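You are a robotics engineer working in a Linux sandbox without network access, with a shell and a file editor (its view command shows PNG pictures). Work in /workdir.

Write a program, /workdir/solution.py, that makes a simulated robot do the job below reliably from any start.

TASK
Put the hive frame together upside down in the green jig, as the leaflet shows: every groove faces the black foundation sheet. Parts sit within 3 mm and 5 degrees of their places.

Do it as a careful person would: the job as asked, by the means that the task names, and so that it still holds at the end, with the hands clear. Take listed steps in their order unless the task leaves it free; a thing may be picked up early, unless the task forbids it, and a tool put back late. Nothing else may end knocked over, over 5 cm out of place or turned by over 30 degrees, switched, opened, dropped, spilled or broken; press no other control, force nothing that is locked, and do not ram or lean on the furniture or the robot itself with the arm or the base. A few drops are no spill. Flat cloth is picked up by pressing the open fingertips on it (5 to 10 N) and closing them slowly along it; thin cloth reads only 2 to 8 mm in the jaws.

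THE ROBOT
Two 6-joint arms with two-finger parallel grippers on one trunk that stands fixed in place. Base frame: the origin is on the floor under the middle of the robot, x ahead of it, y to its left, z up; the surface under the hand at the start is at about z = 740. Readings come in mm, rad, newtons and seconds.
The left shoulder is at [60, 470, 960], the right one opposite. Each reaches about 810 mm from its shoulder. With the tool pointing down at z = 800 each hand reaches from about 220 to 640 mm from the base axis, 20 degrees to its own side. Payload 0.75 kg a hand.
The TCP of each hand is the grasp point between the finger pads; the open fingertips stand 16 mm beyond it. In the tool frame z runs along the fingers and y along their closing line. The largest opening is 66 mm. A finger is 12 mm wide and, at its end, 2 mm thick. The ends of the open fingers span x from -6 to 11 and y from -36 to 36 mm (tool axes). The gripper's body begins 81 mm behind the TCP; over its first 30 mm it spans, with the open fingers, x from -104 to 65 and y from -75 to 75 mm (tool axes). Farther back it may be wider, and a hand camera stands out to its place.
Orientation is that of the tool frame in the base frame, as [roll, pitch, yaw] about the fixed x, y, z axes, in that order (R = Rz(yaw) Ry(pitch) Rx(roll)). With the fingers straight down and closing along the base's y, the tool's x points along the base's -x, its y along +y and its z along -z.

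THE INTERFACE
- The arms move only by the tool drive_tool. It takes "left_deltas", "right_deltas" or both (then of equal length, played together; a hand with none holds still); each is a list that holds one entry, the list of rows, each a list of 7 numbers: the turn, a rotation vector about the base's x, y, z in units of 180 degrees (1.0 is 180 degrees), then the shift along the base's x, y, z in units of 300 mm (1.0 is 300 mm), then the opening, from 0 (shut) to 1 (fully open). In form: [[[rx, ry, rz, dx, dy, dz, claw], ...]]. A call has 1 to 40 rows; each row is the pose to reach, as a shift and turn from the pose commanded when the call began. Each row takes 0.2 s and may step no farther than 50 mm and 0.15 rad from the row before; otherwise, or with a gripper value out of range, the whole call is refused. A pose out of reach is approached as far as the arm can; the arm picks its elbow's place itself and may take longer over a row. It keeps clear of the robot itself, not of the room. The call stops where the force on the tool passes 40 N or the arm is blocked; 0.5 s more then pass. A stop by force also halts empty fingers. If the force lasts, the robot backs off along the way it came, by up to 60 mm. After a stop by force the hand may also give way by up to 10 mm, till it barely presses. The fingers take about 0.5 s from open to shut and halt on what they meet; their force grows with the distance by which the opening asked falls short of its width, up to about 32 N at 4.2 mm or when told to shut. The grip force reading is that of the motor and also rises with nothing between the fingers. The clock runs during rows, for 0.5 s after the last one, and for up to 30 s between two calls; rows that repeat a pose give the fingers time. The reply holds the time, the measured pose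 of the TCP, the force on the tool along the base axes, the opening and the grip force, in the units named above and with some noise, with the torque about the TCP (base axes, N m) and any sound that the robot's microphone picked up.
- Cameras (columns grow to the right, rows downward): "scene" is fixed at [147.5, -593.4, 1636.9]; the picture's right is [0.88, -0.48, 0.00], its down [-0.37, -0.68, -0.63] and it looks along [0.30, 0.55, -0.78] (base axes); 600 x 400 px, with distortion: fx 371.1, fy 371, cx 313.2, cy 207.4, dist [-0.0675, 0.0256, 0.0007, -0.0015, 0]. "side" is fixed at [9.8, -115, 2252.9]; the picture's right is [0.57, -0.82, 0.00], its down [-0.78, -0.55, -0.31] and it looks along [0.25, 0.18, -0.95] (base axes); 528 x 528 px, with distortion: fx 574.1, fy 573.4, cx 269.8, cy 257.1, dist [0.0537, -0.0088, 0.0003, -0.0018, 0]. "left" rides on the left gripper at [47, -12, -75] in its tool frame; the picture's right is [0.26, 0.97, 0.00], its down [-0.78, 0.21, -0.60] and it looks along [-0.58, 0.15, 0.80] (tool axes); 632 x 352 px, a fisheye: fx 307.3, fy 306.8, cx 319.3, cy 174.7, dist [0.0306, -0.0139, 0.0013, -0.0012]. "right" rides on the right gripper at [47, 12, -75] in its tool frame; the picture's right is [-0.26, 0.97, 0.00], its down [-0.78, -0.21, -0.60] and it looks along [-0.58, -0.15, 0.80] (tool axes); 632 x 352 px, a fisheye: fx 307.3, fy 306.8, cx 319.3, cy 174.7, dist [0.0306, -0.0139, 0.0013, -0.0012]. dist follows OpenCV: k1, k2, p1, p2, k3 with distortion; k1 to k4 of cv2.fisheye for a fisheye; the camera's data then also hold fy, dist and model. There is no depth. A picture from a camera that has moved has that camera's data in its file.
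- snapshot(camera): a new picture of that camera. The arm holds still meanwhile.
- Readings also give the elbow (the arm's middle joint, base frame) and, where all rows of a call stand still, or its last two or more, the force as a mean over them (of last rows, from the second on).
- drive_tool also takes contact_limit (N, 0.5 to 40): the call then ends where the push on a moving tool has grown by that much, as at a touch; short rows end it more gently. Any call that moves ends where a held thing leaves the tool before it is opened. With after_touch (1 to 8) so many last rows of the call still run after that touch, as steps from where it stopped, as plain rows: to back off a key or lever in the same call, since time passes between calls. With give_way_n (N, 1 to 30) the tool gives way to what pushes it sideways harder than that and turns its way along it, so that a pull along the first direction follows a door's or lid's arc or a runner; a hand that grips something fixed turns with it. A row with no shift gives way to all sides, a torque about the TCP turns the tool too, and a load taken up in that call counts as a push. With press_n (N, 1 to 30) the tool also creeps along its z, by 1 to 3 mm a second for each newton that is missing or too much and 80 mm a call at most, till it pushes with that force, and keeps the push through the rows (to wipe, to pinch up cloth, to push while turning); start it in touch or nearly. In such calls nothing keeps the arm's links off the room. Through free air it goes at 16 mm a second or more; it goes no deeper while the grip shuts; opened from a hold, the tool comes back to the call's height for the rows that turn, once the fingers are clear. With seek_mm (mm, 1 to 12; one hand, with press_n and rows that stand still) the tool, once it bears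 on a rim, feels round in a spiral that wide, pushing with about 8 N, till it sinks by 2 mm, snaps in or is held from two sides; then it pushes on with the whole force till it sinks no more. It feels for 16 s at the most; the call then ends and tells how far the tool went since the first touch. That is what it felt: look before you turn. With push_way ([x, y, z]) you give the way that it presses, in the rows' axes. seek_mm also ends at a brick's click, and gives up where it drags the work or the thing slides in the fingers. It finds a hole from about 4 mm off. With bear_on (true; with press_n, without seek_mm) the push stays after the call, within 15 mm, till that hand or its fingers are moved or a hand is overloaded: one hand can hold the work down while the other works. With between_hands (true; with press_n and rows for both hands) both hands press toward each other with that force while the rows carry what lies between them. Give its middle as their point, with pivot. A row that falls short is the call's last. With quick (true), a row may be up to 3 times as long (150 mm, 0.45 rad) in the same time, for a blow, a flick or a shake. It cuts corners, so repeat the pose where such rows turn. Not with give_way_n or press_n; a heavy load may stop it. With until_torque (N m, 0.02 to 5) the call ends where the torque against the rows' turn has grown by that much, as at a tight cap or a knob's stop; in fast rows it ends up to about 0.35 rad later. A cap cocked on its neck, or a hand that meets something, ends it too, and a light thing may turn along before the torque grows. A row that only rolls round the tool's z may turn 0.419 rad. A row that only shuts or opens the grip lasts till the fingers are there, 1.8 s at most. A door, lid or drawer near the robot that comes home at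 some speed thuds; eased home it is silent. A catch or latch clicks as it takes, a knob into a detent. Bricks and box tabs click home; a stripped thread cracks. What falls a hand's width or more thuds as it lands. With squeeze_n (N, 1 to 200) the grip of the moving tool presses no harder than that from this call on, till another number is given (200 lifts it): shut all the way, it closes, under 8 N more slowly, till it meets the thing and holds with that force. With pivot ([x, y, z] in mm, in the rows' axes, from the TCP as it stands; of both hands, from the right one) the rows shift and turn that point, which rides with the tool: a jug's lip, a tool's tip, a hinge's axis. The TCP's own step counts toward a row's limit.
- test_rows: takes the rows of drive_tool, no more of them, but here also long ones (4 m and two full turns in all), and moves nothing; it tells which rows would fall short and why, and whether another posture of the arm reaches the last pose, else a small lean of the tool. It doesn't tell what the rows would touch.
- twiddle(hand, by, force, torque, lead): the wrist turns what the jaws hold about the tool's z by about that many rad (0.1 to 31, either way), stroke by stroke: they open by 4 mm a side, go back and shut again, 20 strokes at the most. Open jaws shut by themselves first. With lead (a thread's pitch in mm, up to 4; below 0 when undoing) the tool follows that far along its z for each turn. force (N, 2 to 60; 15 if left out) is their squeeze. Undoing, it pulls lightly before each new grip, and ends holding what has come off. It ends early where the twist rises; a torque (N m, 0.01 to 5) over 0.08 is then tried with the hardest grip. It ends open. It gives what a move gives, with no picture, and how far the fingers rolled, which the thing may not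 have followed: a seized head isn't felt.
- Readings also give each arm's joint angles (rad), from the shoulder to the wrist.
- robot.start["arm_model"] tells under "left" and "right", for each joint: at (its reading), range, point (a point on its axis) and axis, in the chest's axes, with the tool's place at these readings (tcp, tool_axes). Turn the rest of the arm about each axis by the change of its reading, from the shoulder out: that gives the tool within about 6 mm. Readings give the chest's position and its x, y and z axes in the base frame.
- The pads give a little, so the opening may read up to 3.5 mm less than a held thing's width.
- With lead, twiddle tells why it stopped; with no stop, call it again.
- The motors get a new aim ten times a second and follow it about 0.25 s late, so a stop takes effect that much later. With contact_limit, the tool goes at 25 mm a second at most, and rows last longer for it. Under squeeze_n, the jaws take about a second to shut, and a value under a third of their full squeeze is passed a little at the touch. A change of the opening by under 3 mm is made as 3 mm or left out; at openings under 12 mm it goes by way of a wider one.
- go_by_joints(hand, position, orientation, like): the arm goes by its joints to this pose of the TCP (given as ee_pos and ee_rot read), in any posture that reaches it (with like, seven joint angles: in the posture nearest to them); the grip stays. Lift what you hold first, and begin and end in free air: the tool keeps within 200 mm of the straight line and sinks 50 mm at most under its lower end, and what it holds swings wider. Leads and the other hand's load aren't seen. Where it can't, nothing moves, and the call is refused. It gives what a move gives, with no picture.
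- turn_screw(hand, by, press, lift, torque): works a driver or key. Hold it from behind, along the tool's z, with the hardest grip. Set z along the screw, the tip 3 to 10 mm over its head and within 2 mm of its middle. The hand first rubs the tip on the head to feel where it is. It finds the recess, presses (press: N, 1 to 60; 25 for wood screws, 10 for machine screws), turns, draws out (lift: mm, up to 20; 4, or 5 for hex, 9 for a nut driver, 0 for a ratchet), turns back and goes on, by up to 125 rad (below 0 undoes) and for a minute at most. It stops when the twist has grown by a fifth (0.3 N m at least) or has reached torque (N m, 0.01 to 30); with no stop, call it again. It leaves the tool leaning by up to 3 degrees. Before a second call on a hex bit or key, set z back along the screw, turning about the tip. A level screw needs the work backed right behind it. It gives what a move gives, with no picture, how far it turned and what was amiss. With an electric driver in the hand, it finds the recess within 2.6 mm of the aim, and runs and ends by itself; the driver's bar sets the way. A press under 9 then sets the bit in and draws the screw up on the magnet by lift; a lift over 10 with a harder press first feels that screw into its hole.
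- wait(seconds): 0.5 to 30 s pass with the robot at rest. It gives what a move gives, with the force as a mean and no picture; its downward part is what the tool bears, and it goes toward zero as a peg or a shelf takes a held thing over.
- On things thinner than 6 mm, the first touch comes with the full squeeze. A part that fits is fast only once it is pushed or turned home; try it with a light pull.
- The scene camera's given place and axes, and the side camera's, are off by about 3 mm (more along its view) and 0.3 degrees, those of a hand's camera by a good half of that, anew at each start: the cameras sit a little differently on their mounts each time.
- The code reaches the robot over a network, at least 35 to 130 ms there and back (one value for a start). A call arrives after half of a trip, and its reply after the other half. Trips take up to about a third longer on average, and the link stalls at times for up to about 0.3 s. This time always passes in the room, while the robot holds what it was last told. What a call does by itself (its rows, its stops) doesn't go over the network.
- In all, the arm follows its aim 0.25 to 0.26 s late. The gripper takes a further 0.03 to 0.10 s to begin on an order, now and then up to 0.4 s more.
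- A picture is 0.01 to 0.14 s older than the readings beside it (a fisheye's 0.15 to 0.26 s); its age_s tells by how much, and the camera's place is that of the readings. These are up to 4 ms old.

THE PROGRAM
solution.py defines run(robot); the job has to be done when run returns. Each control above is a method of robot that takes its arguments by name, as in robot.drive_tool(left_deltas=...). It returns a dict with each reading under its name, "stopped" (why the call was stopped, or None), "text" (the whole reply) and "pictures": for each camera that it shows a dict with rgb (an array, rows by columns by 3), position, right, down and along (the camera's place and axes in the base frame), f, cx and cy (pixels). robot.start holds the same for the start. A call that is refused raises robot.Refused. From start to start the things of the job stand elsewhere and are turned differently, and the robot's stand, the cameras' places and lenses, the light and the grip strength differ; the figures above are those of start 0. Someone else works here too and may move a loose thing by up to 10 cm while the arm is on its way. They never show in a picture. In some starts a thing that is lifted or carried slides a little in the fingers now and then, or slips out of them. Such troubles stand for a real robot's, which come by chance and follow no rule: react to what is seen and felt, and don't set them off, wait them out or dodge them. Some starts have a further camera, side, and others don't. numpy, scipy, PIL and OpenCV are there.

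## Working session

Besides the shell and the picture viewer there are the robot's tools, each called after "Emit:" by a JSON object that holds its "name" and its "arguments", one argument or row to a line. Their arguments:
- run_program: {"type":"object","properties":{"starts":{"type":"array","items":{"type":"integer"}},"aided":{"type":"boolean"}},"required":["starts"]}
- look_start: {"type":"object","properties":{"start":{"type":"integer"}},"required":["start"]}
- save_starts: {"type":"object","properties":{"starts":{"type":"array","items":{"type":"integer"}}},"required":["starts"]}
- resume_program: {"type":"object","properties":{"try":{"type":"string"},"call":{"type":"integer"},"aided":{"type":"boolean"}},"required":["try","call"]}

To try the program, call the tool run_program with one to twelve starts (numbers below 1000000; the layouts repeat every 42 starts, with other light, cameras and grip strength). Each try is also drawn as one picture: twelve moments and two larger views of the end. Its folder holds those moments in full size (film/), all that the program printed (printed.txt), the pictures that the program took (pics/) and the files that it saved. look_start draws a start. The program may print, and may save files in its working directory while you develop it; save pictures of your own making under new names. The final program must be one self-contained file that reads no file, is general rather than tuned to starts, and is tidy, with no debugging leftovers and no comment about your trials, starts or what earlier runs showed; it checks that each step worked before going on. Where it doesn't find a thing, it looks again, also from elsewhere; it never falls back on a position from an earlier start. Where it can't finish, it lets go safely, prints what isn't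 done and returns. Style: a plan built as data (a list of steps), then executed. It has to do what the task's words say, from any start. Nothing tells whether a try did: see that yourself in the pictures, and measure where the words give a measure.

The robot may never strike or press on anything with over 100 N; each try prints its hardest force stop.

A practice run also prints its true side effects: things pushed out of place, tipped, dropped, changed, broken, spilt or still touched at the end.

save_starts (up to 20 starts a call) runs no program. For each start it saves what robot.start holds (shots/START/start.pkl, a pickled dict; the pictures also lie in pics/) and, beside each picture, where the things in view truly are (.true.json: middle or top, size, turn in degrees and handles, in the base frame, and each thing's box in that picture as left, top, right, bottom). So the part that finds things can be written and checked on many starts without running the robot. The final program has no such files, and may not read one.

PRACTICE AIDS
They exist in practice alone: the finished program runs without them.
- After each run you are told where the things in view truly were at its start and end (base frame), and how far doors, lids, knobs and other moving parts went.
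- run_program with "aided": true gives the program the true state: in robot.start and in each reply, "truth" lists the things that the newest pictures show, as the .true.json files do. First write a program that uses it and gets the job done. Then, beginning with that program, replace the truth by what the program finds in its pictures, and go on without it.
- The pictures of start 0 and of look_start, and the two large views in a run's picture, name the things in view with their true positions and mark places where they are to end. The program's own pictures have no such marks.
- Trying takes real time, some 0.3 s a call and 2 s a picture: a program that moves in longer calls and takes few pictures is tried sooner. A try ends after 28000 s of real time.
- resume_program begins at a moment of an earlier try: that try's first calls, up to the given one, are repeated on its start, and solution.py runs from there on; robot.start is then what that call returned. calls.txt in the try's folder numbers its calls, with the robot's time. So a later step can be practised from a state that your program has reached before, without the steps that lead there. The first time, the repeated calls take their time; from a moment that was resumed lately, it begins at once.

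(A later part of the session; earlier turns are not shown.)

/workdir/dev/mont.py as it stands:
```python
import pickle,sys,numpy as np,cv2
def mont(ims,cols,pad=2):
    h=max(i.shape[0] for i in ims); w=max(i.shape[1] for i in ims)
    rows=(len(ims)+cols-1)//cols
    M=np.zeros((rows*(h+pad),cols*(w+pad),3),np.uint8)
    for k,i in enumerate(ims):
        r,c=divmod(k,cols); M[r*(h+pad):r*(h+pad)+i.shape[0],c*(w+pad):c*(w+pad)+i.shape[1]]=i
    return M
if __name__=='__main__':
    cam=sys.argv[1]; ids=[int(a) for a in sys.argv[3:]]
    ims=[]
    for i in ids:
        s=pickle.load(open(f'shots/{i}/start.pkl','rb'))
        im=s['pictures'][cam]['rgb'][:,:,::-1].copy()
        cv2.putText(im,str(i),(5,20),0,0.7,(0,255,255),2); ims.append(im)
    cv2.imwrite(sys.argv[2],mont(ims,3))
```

View /workdir/view/a.png

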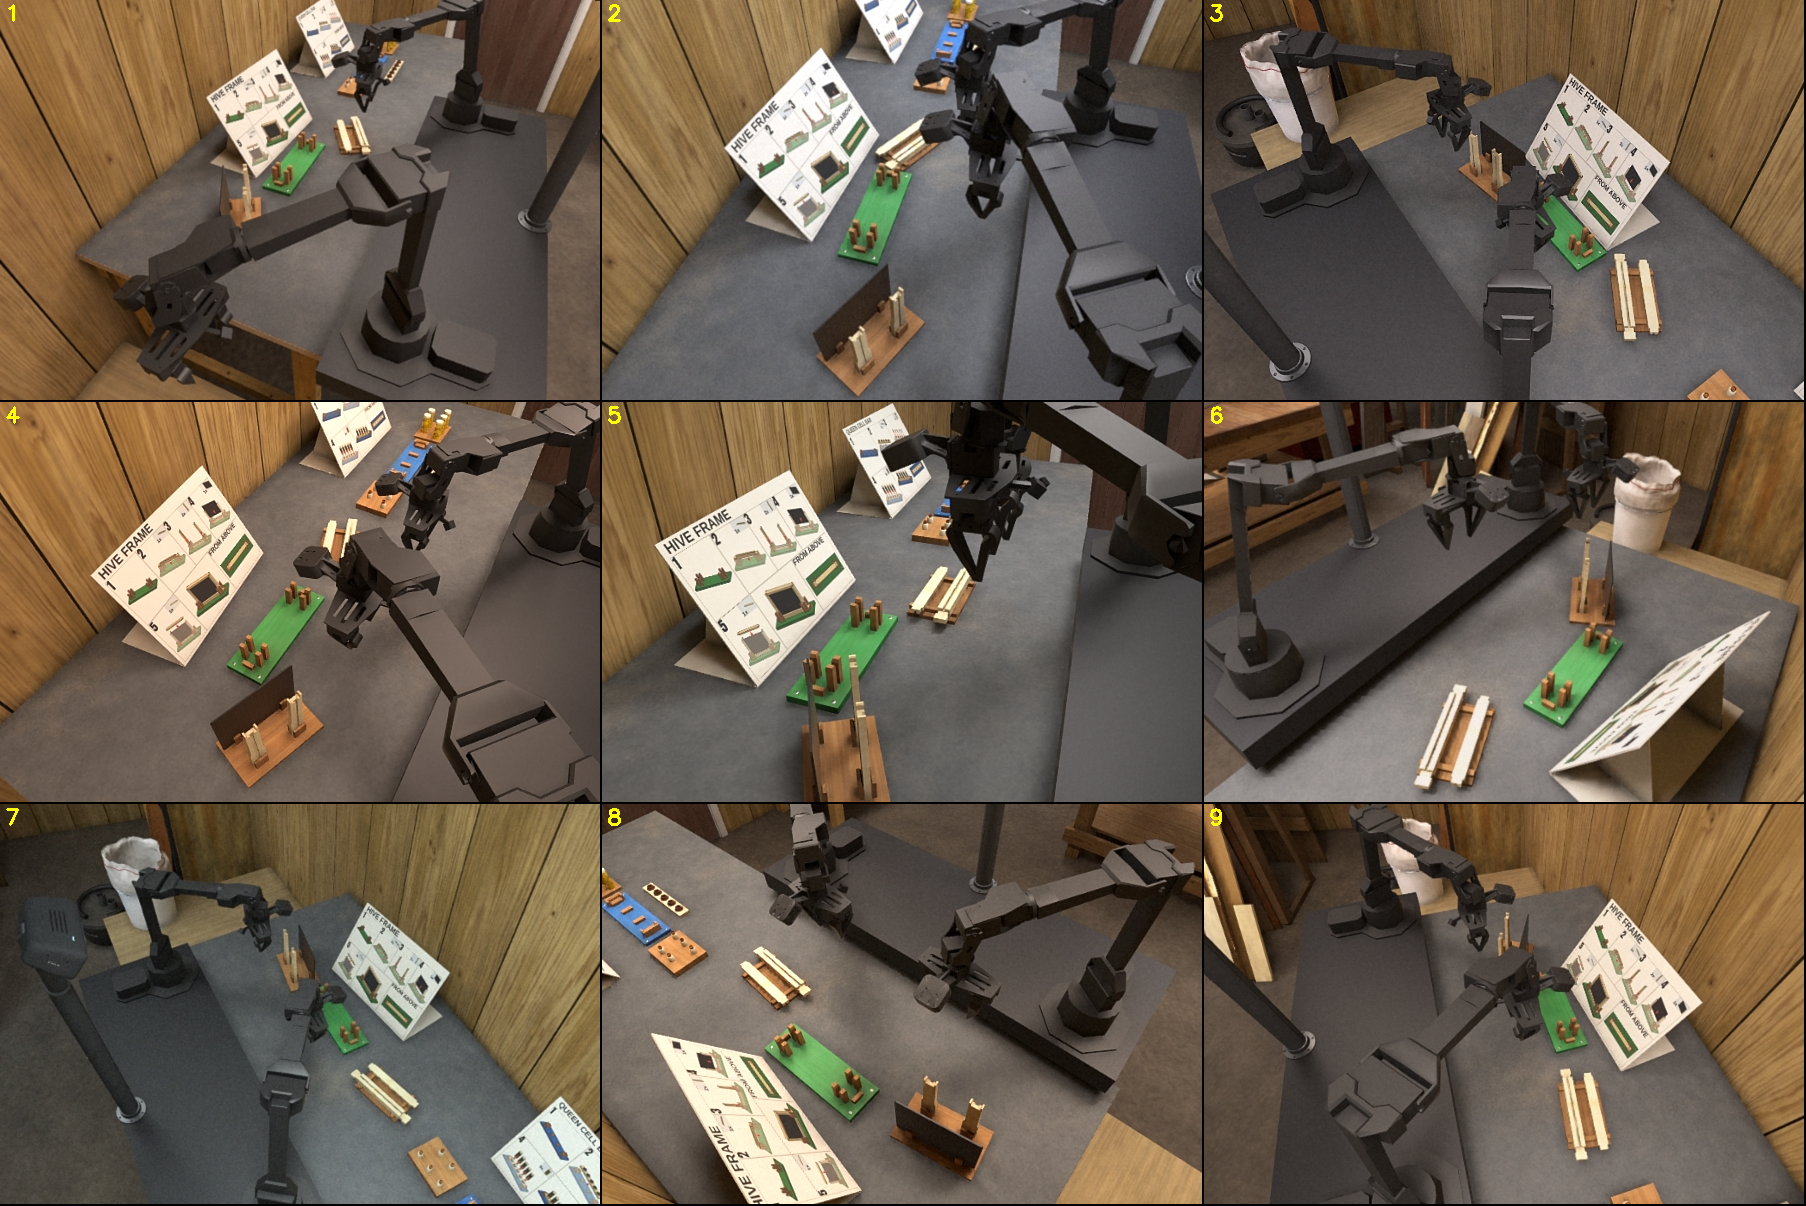

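View /workdir/view/b.png

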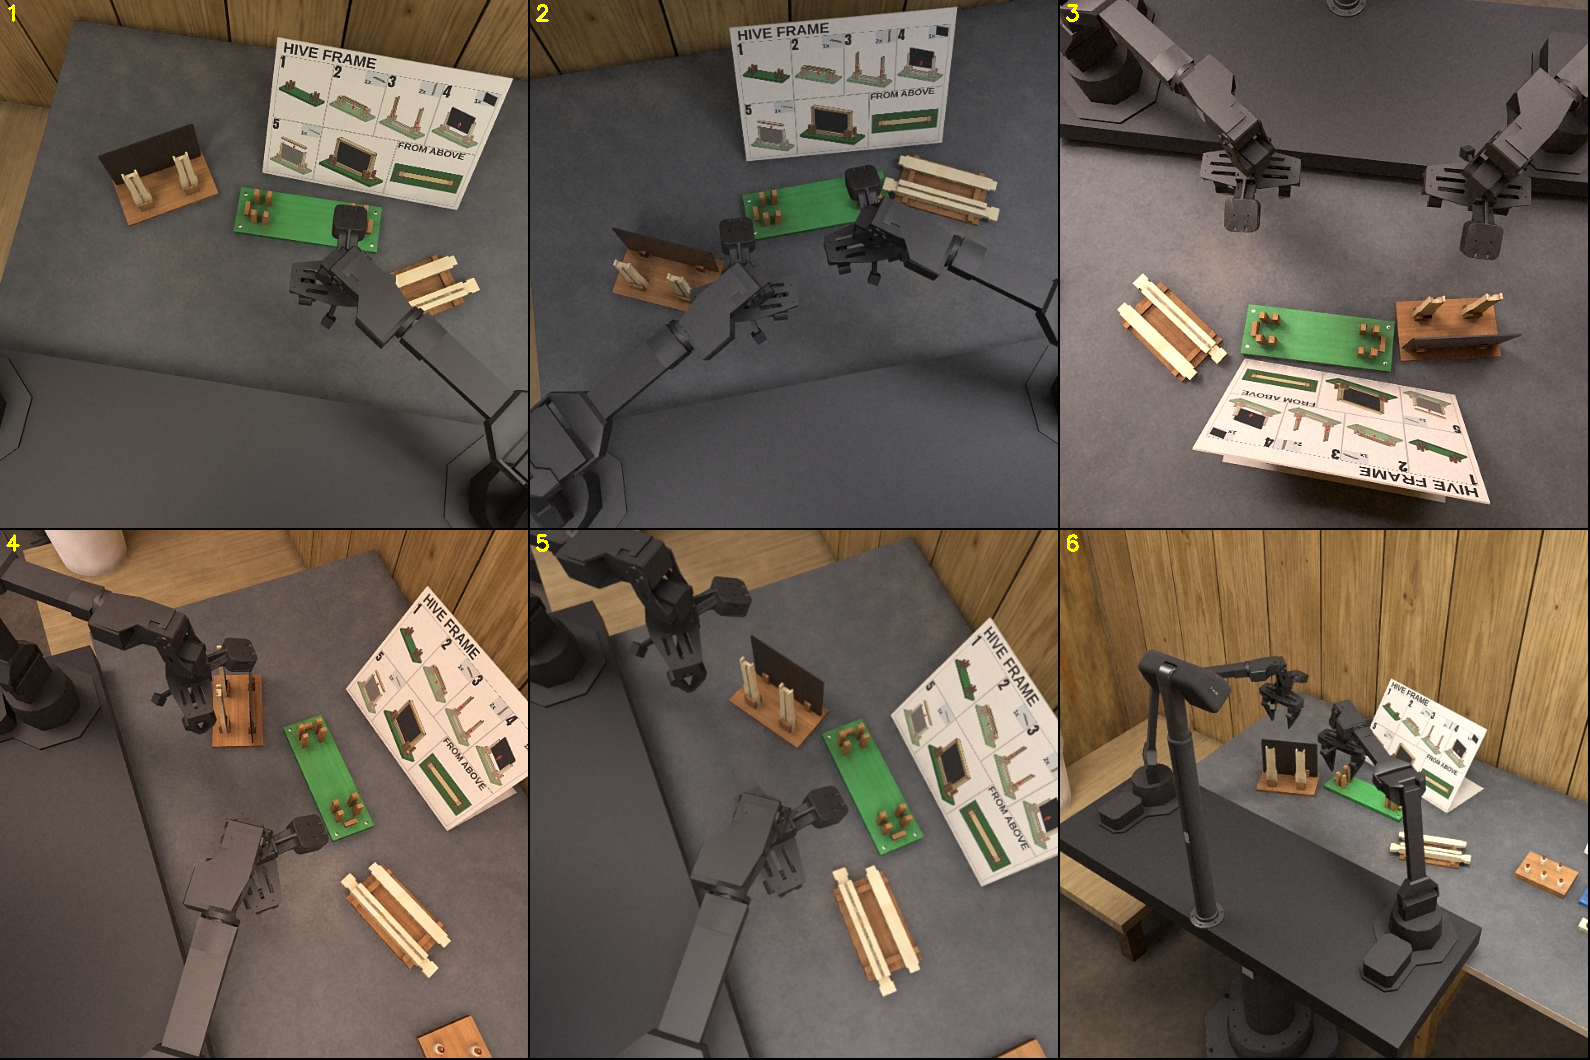

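Emit:
{"name": "look_start", "arguments": {
  "start": 3
}}

```text
t: 0.0
left_ee_pos: [344.6, 235.4, 1021.4]
left_ee_rot: [3.133, -0.012, 3.14]
left_wrist_force: [-1.2, -0.3, -0.1]
left_moment: [-0.02, -0.05, 0.0]
left_opening: 66.0
left_finger_force: 0.0
left_joint angles: [0.689, 0.049, 0.0, 1.641, 0.002, 1.468, 0.684]
left_elbow: [117.2, 423.0, 1257.0]
right_ee_pos: [338.4, -96.9, 977.4]
right_ee_rot: [-3.13, -0.009, -3.137]
right_wrist_force: [0.3, 0.7, -0.2]
right_moment: [0.01, -0.01, -0.02]
right_opening: 66.0
right_finger_force: 0.1
right_joint angles: [0.93, 0.396, 0.0, 1.295, 0.0, 1.466, 0.923]
right_elbow: [162.0, -333.0, 1214.0]
chest position: [0.0, 0.0, 959.9]
chest axes: [[1.0, 0.0, 0.0], [0.0, 1.0, 0.0], [0.0, 0.0, 1.0]]
pictures: runs/004_start3/pics/000_scene.png, runs/004_start3/pics/000_right.png, runs/004_start3/pics/000_left.png, runs/004_start3/pics/000_side.png
```

```bash
cd /workdir; python3 -c "
import pickle,cv2
s=pickle.load(open('shots/1/start.pkl','rb'))
im=s['pictures']['side']['rgb'][:,:,::-1]
cv2.imwrite('view/a.png',cv2.resize(im[30:260,220:528],None,fx=5,fy=5,interpolation=cv2.INTER_CUBIC))
"; python3 dev/mont.py right view/b.png 1 2 3 4 5 6 7 8 9
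```

```text
(no output)
```

View /workdir/view/a.png

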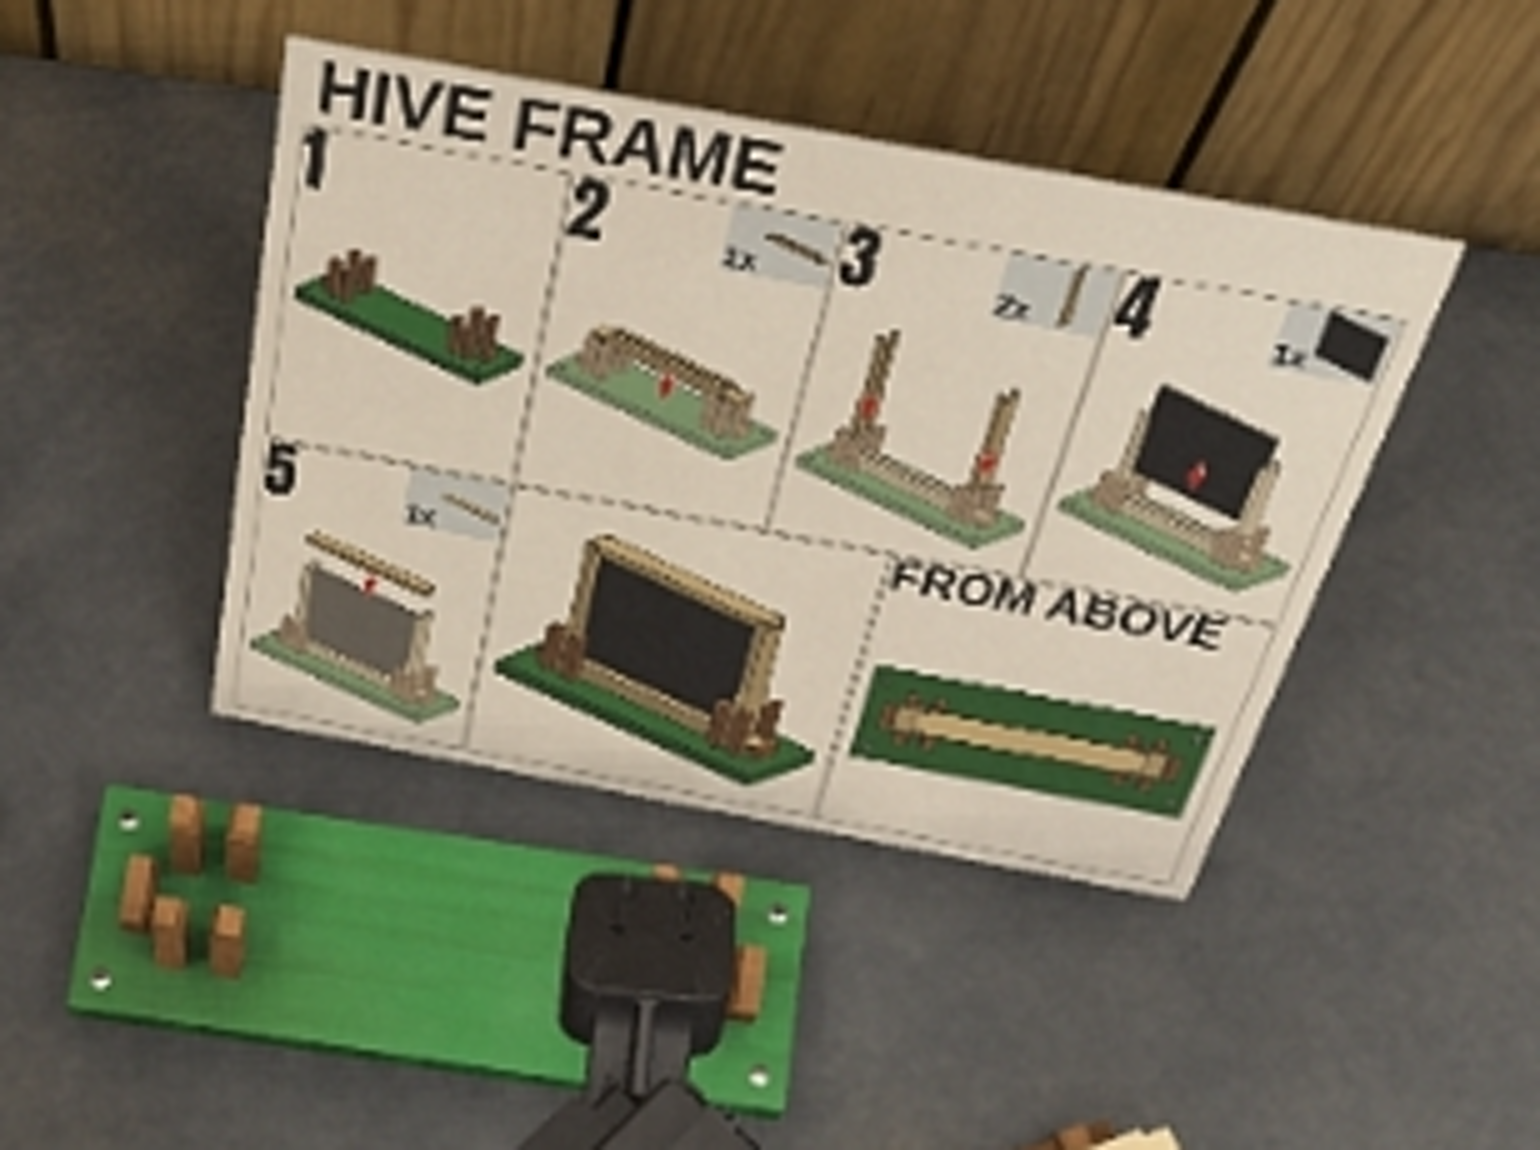

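View /workdir/view/b.png

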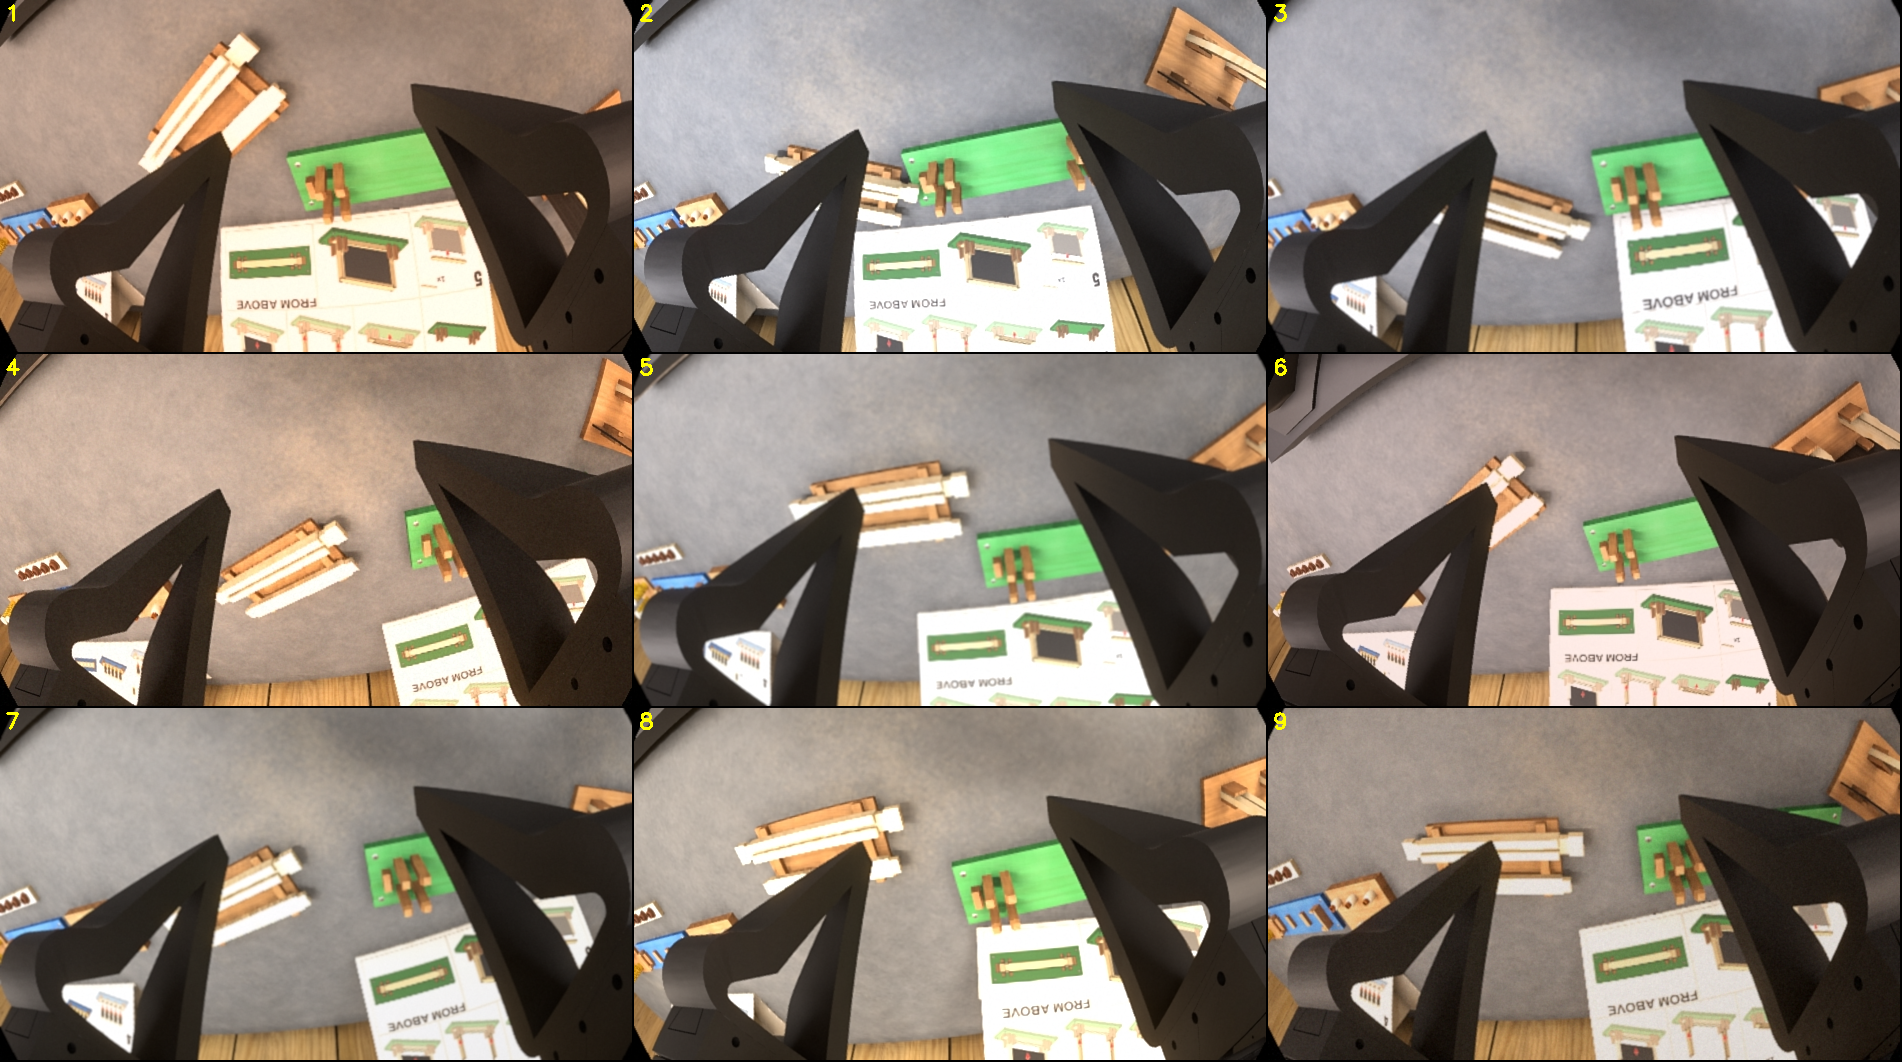

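```bash
cd /workdir; ls runs; python3 -c "
import cv2
a=cv2.imread('runs/004_start3/pics/000_side.png')
cv2.imwrite('view/a.png',cv2.resize(a,None,fx=2.5,fy=2.5,interpolation=cv2.INTER_CUBIC))
"; which gcc g++ cc clang; python3 -m pip list 2>/dev/null
```

```text
004_start3which: no gcc in (/usr/local/sbin:/usr/local/bin:/usr/sbin:/usr/bin:/sbin:/bin)
which: no g++ in (/usr/local/sbin:/usr/local/bin:/usr/sbin:/usr/bin:/sbin:/bin)
which: no cc in (/usr/local/sbin:/usr/local/bin:/usr/sbin:/usr/bin:/sbin:/bin)
which: no clang in (/usr/local/sbin:/usr/local/bin:/usr/sbin:/usr/bin:/sbin:/bin)
```

View /workdir/view/a.png

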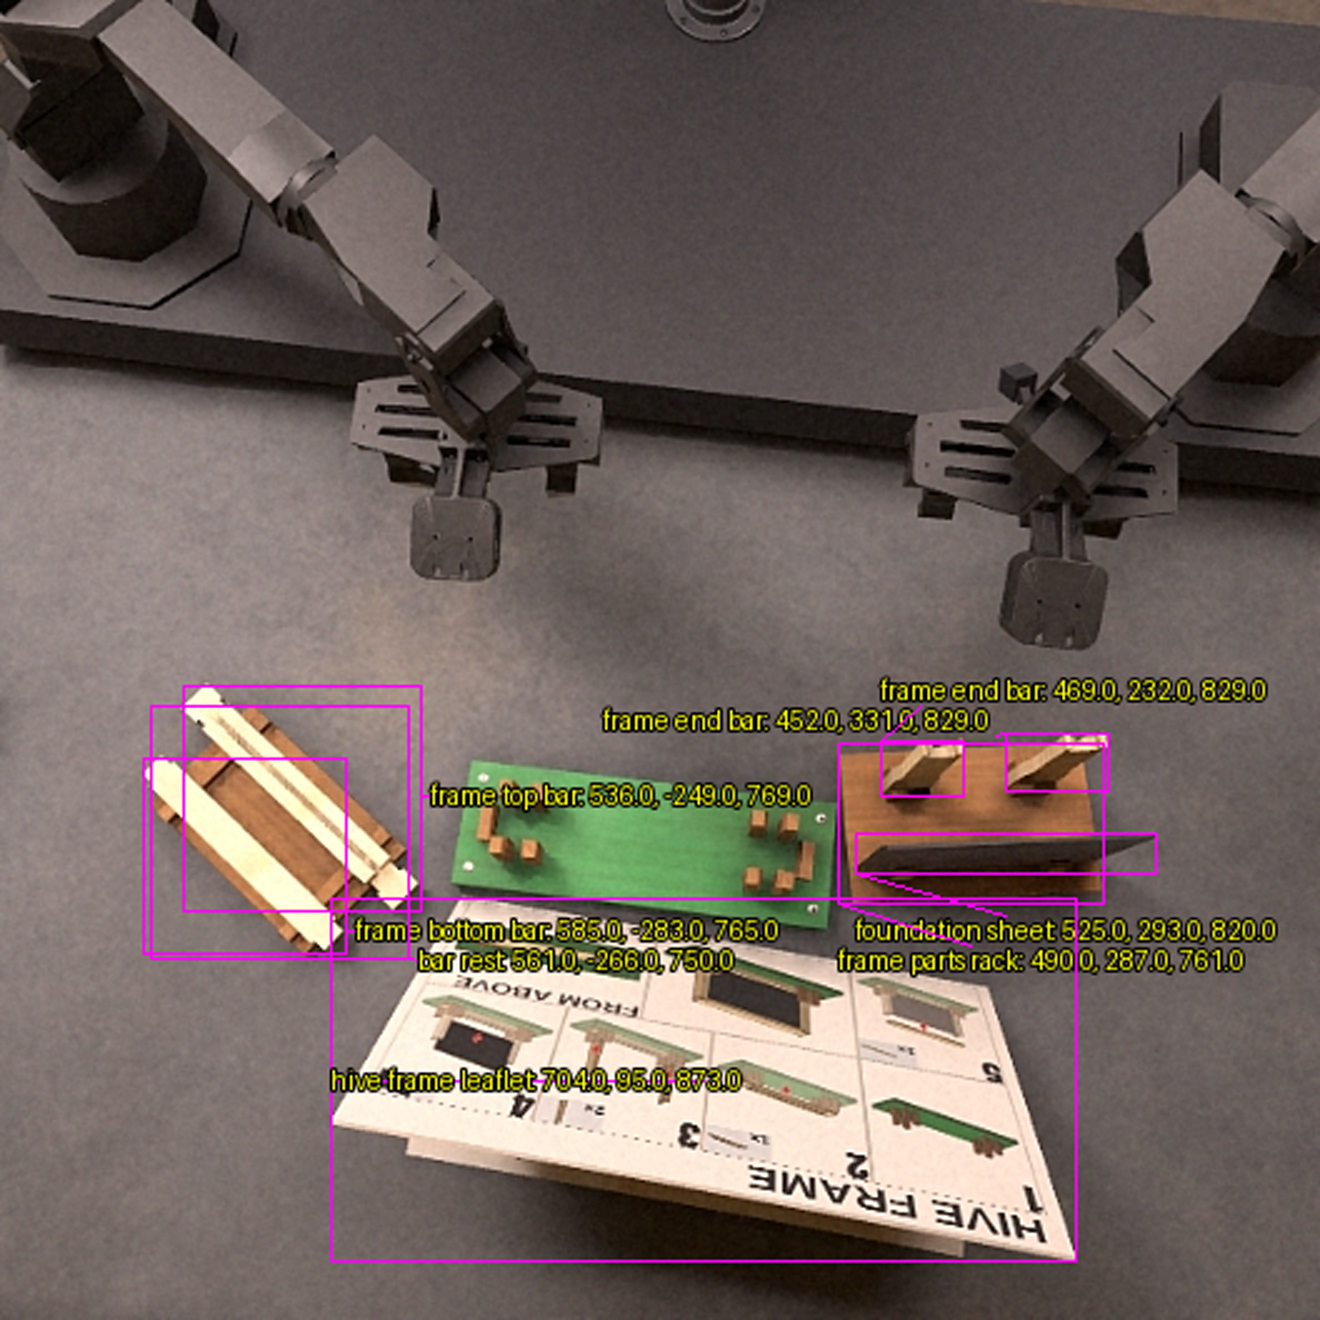

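```bash
cd /workdir; cat > dev/exp1.py <<'E'
import numpy as np, pickle, time, cv2
from scipy.spatial.transform import Rotation as Ro
DOWN=np.diag([-1.,1.,-1.])
def Rz(a): return Ro.from_euler('z',a,degrees=True).as_matrix()
def Ry(a): return Ro.from_euler('y',a,degrees=True).as_matrix()
def Rx(a): return Ro.from_euler('x',a,degrees=True).as_matrix()
LOG=[]
class Arm:
    def __init__(s,robot,n):
        s.r=robot;s.n=n;st=robot.start
        s.p=np.array(st[n+'_ee_pos']);s.R=Ro.from_euler('xyz',st[n+'_ee_rot']).as_matrix();s.g=1.0;s.last=st
    def go(s,p,R=None,g=None,hold=1,**kw):
        R=s.R if R is None else R; g=s.g if g is None else g
        p=np.array(p,float); d=p-s.p; rv=Ro.from_matrix(R@s.R.T).as_rotvec()
        n=int(max(1,np.ceil(np.linalg.norm(d)/30),np.ceil(np.linalg.norm(rv)/0.13)))
        rows=[[*(rv*k/n/np.pi),*(d*k/n/300),g] for k in range(1,n+1)]
        rows+= [rows[-1]]*hold
        t=time.time()
        o=s.r.drive_tool(**{s.n+'_deltas':[[[float(x) for x in r] for r in rows]]},**kw)
        s.p=p;s.R=R;s.g=g;s.last=o
        Rm=Ro.from_euler('xyz',o[s.n+'_ee_rot']).as_matrix()
        print(s.n,'go',p.round(1),'err',(np.array(o[s.n+'_ee_pos'])-p).round(1),np.degrees(Ro.from_matrix(Rm@R.T).as_rotvec()).round(2),'F',o[s.n+'_wrist_force'],o['stopped'],list(o['pictures']),round(time.time()-t,2),o['t'])
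        return o
    def snap(s,tag,cam=None):
        cam=cam or s.n
        t=time.time()
        o=s.r.snapshot(camera=cam)
        p=dict(o['pictures'][cam]); 
        LOG.append(dict(tag=tag,cam=cam,pic=p,read={k:v for k,v in s.last.items() if k not in('pictures',)},snap={k:v for k,v in o.items() if k!='pictures'}))
        print('snap',tag,round(time.time()-t,2))
        return o
def run(robot):
    T={}
    for t in robot.start['truth']: T.setdefault(t['name'],[]).append(t)
    print(robot.start['truth'])
    L=Arm(robot,'left');Rr=Arm(robot,'right')
    o=Rr.go(Rr.p+[0,0,10]); print(o['text']); print(o.keys())
    o=Rr.snap('first'); print(o['text'],o.keys())
    tb=T['frame top bar'][0]; c=np.array(tb['centre']); yaw=tb['yaw']+90
    Y=Rz(yaw)
    try:
        for k,(off,z,rz) in enumerate([((-30,0),900,0),((-10,80),840,0),((-10,-80),840,0),((30,80),820,0),((0,0),860,90),((0,60),820,90),((60,60),820,90),((0,0),860,-90)]):
            Rr.go([*(c[:2]+(Y@[*off,0])[:2]),z],Y@Rz(rz)@DOWN); Rr.snap(f'rest{k}')
        Rr.go([400,-200,950],DOWN)
        for k,(p,rz,ry) in enumerate([((440,0,930),0,0),((470,-100,860),0,0),((490,-100,830),0,0),((440,-100,800),0,-25),((520,0,870),-90,0),((520,-50,840),-90,0),((520,-50,880),90,0),((520,50,840),90,0)]):
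            if k==6: Rr.go((480,-50,900),DOWN)
            Rr.go(p,Rz(rz)@Ry(ry)@DOWN); Rr.snap(f'jig{k}')
        Rr.go([380,-250,1000],DOWN)
        sh=T['foundation sheet'][0]; Y=Rz(sh['yaw']+90); c=np.array(sh['centre'])
        L.go([350,300,1010],DOWN)
        for k,(off,z,rz,ry) in enumerate([((-130,0),1000,0,0),((-150,0),940,0,-10),((-160,50),880,0,-30),((-160,-50),880,0,-30),((-160,50),810,0,-30),((-160,-50),810,0,-30),((-160,0),960,0,0),((-90,50),945,0,0),((-90,-50),945,0,0),((-40,0),960,0,0),((-70,-60),960,90,0),((-70,60),960,-90,0)]):
            if k==11: L.go([*(c[:2]+(Y@[-70,0,0])[:2]),980],Y@DOWN)
            L.go([*(c[:2]+(Y@[*off,0])[:2]),z],Y@Rz(rz)@Ry(ry)@DOWN); L.snap(f'rack{k}')
    finally:
        pickle.dump(LOG,open('log.pkl','wb'))
E
cp dev/exp1.py solution.py
```

```text
(no output)
```

Emit:
{"name": "run_program", "arguments": {
  "starts": [0],
  "aided": true
}}

```text
start 0: the program ran to its end; ended at 77 s after 63 calls; force stops 0; side effects: none; picture: runs/005_start0/film.png
truly, at the start (base frame, mm): frame top bar middle [455.0, -320.0, 769.0], turned -102.0 degrees; frame end bar middle [540.0, 299.0, 829.0], turned -106.0 degrees; frame end bar middle [512.0, 203.0, 829.0], turned -106.0 degrees; foundation sheet middle [588.0, 233.0, 820.0], turned -106.0 degrees; frame bottom bar middle [513.0, -332.0, 765.0], turned -102.0 degrees; bar rest middle [484.0, -326.0, 750.0], turned -102.0 degrees
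truly, at the end (base frame, mm): frame top bar middle [455.0, -320.0, 769.0], turned -102.0 degrees; frame end bar middle [540.0, 299.0, 829.0], turned -106.0 degrees; frame end bar middle [512.0, 203.0, 829.0], turned -106.0 degrees; foundation sheet middle [588.0, 233.0, 820.0], turned -106.0 degrees; frame bottom bar middle [513.0, -332.0, 765.0], turned -102.0 degrees; frame parts rack middle [555.0, 243.0, 761.0], turned -106.0 degrees; bar rest middle [484.0, -326.0, 750.0], turned -102.0 degrees; queen cell cup middle [510.0, -595.0, 769.0], turned -90.0 degrees; hive frame leaflet middle [797.0, 43.0, 873.0], turned -83.0 degrees; queen cell cup middle [510.0, -645.0, 769.0], turned -90.0 degrees; queen cell cup middle [570.0, -620.0, 769.0], turned -90.0 degrees; cup rack middle [540.0, -645.0, 750.0], turned -90.0 degrees; queen cell cup middle [510.0, -695.0, 769.0], turned -90.0 degrees; queen cell cup middle [570.0, -670.0, 769.0], turned -90.0 degrees
 [ -8.1 -28.2  -7.6] [-0.55  0.59  0.24] F [7.3, 9.9, -6.2] None [] 1.31 31.6
snap jig3 1.58
right go [520.   0. 870.] err [-27.7 -50.5 -18.6] [-6.59 -5.54 23.1 ] F [-5.6, -5.9, 1.6] None [] 3.06 34.2
snap jig4 2.29
right go [520. -50. 840.] err [-29.2 -54.6 -32.3] [-7.03 -4.25 22.62] F [17.1, 15.4, -4.9] None [] 1.25 35.5
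snap jig5 1.62
right go [480. -50. 900.] err [-29.4 -50.2 -29. ] [ 5.12 -3.9  23.16] F [11.4, 9.1, -4.6] None [] 3.04 38.9
right go [520. -50. 880.] err [-30.6 -51.9 -16. ] [ 5.27  7.43 22.93] F [-17.7, -14.0, -0.7] None [] 2.79 42.3
snap jig6 3.27
right go [520.  50. 840.] err [ -29.7 -121.4   10.9] [ 5.08  7.17 23.08] F [-5.9, -5.1, 1.2] None [] 1.02 43.5
snap jig7 1.84
right go [ 380. -250. 1000.] err [ -25.9 -117.3   13.3] [ 6.27 -4.67 23.12] F [9.8, 1.8, 1.4] None [] 3.45 47.1
left go [ 350.  300. 1010.] err [-1.2  3.1 -0.4] [ 0.84 -0.11  0.21] F [-7.1, 3.4, -3.7] None [] 4.13 50.8
left go [ 463.   268.8 1000. ] err [-1.2  2.1 -1.6] [ 0.73 -0.09  0.21] F [-10.2, 5.2, -3.5] None [] 2.11 52.4
snap rack0 1.55
left go [443.8 274.3 940. ] err [ 0.1  3.6 -6.7] [1.05 0.86 0.11] F [10.8, -6.1, -1.0] None [] 1.36 53.8
snap rack1 1.62
left go [448.  325.2 880. ] err [-0.7  1.8 -4.4] [0.9  0.67 0.31] F [8.3, -5.0, -3.1] None [] 1.29 55.2
snap rack2 1.72
left go [420.4 229.  880. ] err [-4.2  4.3 -0.1] [ 0.77 -0.13  0.37] F [-6.2, 5.9, 1.4] None [] 1.52 56.8
snap rack3 1.95
left go [448.  325.2 810. ] err [-1.6  2.3  3.1] [ 0.64 -0.57  0.37] F [0.9, -1.5, 3.6] None [] 1.52 58.6
snap rack4 1.48
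left go [420.4 229.  810. ] err [-3.1  4.3  0.8] [ 0.86 -0.15  0.31] F [-4.8, 4.6, 2.6] None [] 1.4 60.2
snap rack5 1.6
left go [434.2 277.1 960. ] err [-2.   3.  -0.1] [0.81 0.01 0.21] F [-8.9, 5.0, -2.3] None [] 1.74 62.3
snap rack6 1.9
left go [515.3 305.9 945. ] err [-2.1  3.4 -1.4] [0.77 0.08 0.32] F [-12.4, 4.6, -2.4] None [] 1.39 63.7
snap rack7 1.6
left go [487.7 209.7 945. ] err [-1.3  3.9 -2.2] [ 0.87 -0.01 -0.14] F [-10.4, 5.4, -1.6] None [] 1.19 65.3
snap rack8 1.62
left go [549.5 244.  960. ] err [ 0.1  1.1 -2.2] [0.84 0.12 0.21] F [-17.0, 7.4, -3.9] None [] 1.13 66.7
snap rack9 1.56
left go [504.2 194.6 960. ] err [  0.6   2.5 -13.7] [ 2.02  2.25 -0.19] F [18.5, -10.9, 2.0] None [] 3.56 70.1
snap rack10 2.07
left go [520.7 252.3 980. ] err [ -0.7   0.8 -13.2] [ 1.63  1.2  -0.04] F [7.3, -3.6, -1.8] None [] 3.07 73.6
left go [537.2 310.  960. ] err [ -0.2   0.3 -10.3] [-0.27  1.54  0.02] F [14.2, -4.7, 0.9] None [] 2.92 77.0
snap rack11 2.01
```

```bash
cd /workdir; ls runs/005_start0 runs/005_start0/pics | head -30; head -c 6500 runs/005_start0/printed.txt | tail -c 5200; head -5 runs/005_start0/calls.txt | cut -c1-300
```

```text
runs/005_start0:
calls.txt
film
film.png
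log.pkl
pics
printed.txt
solution.py

runs/005_start0/pics:
000_left.json
000_left.png
000_right.json
000_right.png
000_scene.json
000_scene.png
000_side.json
000_side.png
002_right.json
002_right.png
004_right.json
004_right.png
007_right.json
007_right.png
009_right.json
009_right.png
011_right.json
011_right.png
014_right.json
014_right.png
 -0.019, -3.14]
left_wrist_force: [-0.9, -0.3, -0.4]
left_moment: [-0.04, 0.15, -0.02]
left_opening: 65.9
left_finger_force: 0.0
left_joint angles: [-0.768, 0.047, 0.0, 1.73, 0.0, 1.393, -0.768]
left_elbow: [113.0, 521.1, 1257.0]
right_ee_pos: [336.9, -100.2, 1012.8]
right_ee_rot: [-3.122, -0.015, -3.136]
right_wrist_force: [-6.8, -8.5, -5.0]
right_moment: [0.16, -0.22, -0.03]
right_opening: 65.9
right_finger_force: 0.0
right_joint angles: [0.929, 0.38, 0.0, 1.203, 0.0, 1.583, 0.922]
right_elbow: [159.9, -336.0, 1216.0]
right joints allow a turn about the tool's z of: [2.094, -3.84]
chest position: [0.0, 0.1, 960.0]
chest axes: [[1.0, 0.0, 0.0], [0.0, 1.0, 0.0], [0.0, 0.0, 1.0]]
dict_keys(['stopped', 'text', 't', 'left_ee_pos', 'left_ee_rot', 'left_wrist_force', 'left_moment', 'left_opening', 'left_finger_force', 'left_joint angles', 'left_elbow', 'right_ee_pos', 'right_ee_rot', 'right_wrist_force', 'right_moment', 'right_opening', 'right_finger_force', 'right_joint angles', 'right_elbow', "right joints allow a turn about the tool's z of", 'chest position', 'chest axes', 'truth', 'pictures'])
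snap first 1.87
taken dict_keys(['stopped', 'text', 'taken', 'truth', 'pictures'])
right go [ 425.7 -313.8  900. ] err [-1.8  0.4  3.9] [ 0.29 -0.18 -0.01] F [5.6, 2.4, 2.8] None [] 2.13 3.6
snap rest0 1.75
right go [ 461.9 -239.7  840. ] err [-3.8 -3.4  2.6] [0.11 0.09 0.11] F [-9.7, -5.2, 2.1] None [] 1.88 5.2
snap rest1 2.28
right go [ 428.6 -396.2  840. ] err [-2.9  1.  -1.8] [0.23 0.65 0.11] F [11.2, 2.4, -3.5] None [] 2.45 7.2
snap rest2 1.81
right go [ 501. -248.  820.] err [-3.4 -1.7  0.3] [ 0.4  -0.2   0.22] F [-11.6, -5.3, 1.0] None [] 2.21 9.2
snap rest3 1.74
right go [ 455. -320.  860.] err [-2.3  2.  -3.7] [ 0.35  2.19 -0.1 ] F [11.6, 4.7, -4.4] None [] 3.39 12.7
snap rest4 2.36
right go [ 467.5 -261.3  820. ] err [-6.4 -3.6  1.6] [0.16 1.87 0.12] F [-9.3, -4.7, 2.3] None [] 1.41 14.2
snap rest5 1.74
right go [ 526.2 -273.8  820. ] err [-5.2 -2.1  1.2] [0.58 1.61 0.02] F [-12.9, -5.0, 2.2] None [] 1.23 15.4
snap rest6 1.66
right go [ 455. -320.  860.] err [-3.4  0.8 -3.8] [-1.67  0.97  0.2 ] F [8.9, 3.2, -4.1] None [] 5.71 21.2
snap rest7 3.11
right go [ 400. -200.  950.] err [-2.6 -2.2 -6.7] [-0.61  0.8  -0.2 ] F [-0.8, -0.5, -5.9] None [] 3.48 24.8
right go [440.   0. 930.] err [ -5.4 -24.5   1.1] [ 0.21 -0.11  0.09] F [-3.6, -4.5, 1.4] None [] 2.17 26.8
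snap jig0 2.0
right go [ 470. -100.  860.] err [ -6.2 -26.5 -10.7] [-0.61  0.75 -0.2 ] F [15.4, 12.8, -2.3] None [] 1.93 28.8
snap jig1 1.66
right go [ 490. -100.  830.] err [ -8.2 -28.2   1.6] [-0.03  0.11 -0.09] F [-11.6, -10.0, 1.8] None [] 1.0 30.0
snap jig2 1.62
right go [ 440. -100.  800.] err [ -8.1 -28.2  -7.6] [-0.55  0.59  0.24] F [7.3, 9.9, -6.2] None [] 1.31 31.6
snap jig3 1.58
right go [520.   0. 870.] err [-27.7 -50.5 -18.6] [-6.59 -5.54 23.1 ] F [-5.6, -5.9, 1.6] None [] 3.06 34.2
snap jig4 2.29
right go [520. -50. 840.] err [-29.2 -54.6 -32.3] [-7.03 -4.25 22.62] F [17.1, 15.4, -4.9] None [] 1.25 35.5
snap jig5 1.62
right go [480. -50. 900.] err [-29.4 -50.2 -29. ] [ 5.12 -3.9  23.16] F [11.4, 9.1, -4.6] None [] 3.04 38.9
right go [520. -50. 880.] err [-30.6 -51.9 -16. ] [ 5.27  7.43 22.93] F [-17.7, -14.0, -0.7] None [] 2.79 42.3
snap jig6 3.27
right go [520.  50. 840.] err [ -29.7 -121.4   10.9] [ 5.08  7.17 23.08] F [-5.9, -5.1, 1.2] None [] 1.02 43.5
snap jig7 1.84
right go [ 380. -250. 1000.] err [ -25.9 -117.3   13.3] [ 6.27 -4.67 23.12] F [9.8, 1.8, 1.4] None [] 3.45 47.1
left go [ 350.  300. 1010.] err [-1.2  3.1 -0.4] [ 0.84 -0.11  0.21] F [-7.1, 3.4, -3.7] None [] 4.13 50.8
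left go [ 463.   268.8 1000. ] err [-1.2  2.1 -1.6] [ 0.73 -0.09  0.21] F [-10.2, 5.2, -3.5] None [] 2.11 52.4
snap rack0 1.55
left go [443.8 274.3 940. ] err [ 0.1  3.6 -6.7] [1.05 0.86 0.11] F [10.8, -6.1, -1.0] None [] 1.36 53.8
snap rack1 1.62
left go [448.  325.2 880. ] err [-0.7  1.8 -4.4] [0.9  0.67 0.31] F [8.3, -5.0, -3.1] None [] 1.29 55.2
snap rack2 1.72
left go [420.4 229.  880. ] err [-4.2  4.3 -0.1] [ 0.77 -0.13  0.37] F [-6.2, 5.9, 1.4] None [] 1.52 56.8
snap rack3 1.95
left go [448.  325.2 810. ] err [-1.6  2.3  3.1] [ 0.64 -0.57  0.37] F [0.9, -1.5, 3.6] None [] 1.52 58.6
snap rack4 1.48
left go [420.4 229.  810. ] err [-3.1  4.3  0.8] [ 0.86 -0.15  0.31] F [-4.8, 4.6, 2.6] None [] 1.4 60.2
snap rack5 1.6
left go [434.2 277.1 960. ] err [-2.   3.  -0.1] [0.81 0.01 0.21] F [-8.9, 5.0, -2.3] None [] 1.74 62.3
snap rack6 1.9
left go [515.3 305.9 945. ] err [-2.1  3.4 -1.4] [0.77 0.08 0.32] F [-12.4, 4.6, -2.4] None [] 1.39 63.7
snap rack7 1.6
left go [487.7 209.7 945. ] err [-1.3  3.9 -2.2] [ 0.87 -0.01 -0.14] F [-10.4, 5.4, -1.6] None [] 1.19 65.3
snap rack8 1.62
left go [549.5 244.  960. ] err [ 0.1  1.1 -2.2] [0.84 0.12 0.21] F [-17.0, 7.4, -3.9] None [] 1.13 66.7
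snap rack9 1.56
left go [504.2 194.6 960. ] err [  0.6   2.5 -13.7] [ 2.02  2.25 -0.19] F [18.5, -10.9, 2.0] None [] 3.56 70.1
snap rack10 2.07
left go [520.7 252.3 980. ] err [ -0.7   0.8 -13.2] [ 1.63  1.2  -0.04] F [7.3, -3.6, -1.8] None [] 3.07 73.6
left go [537.2 310.  960. ] err [ -0.2   0.3 -10.3] [-0.27  1.54  0.02] F [14.2, -4.7, 0.9] None [] 2.92 77.0
snap rack11 2.01
1 1.0 s drive_tool
2 1.0 s snapshot
3 3.6 s drive_tool
4 3.7 s snapshot
5 5.2 s drive_tool
```

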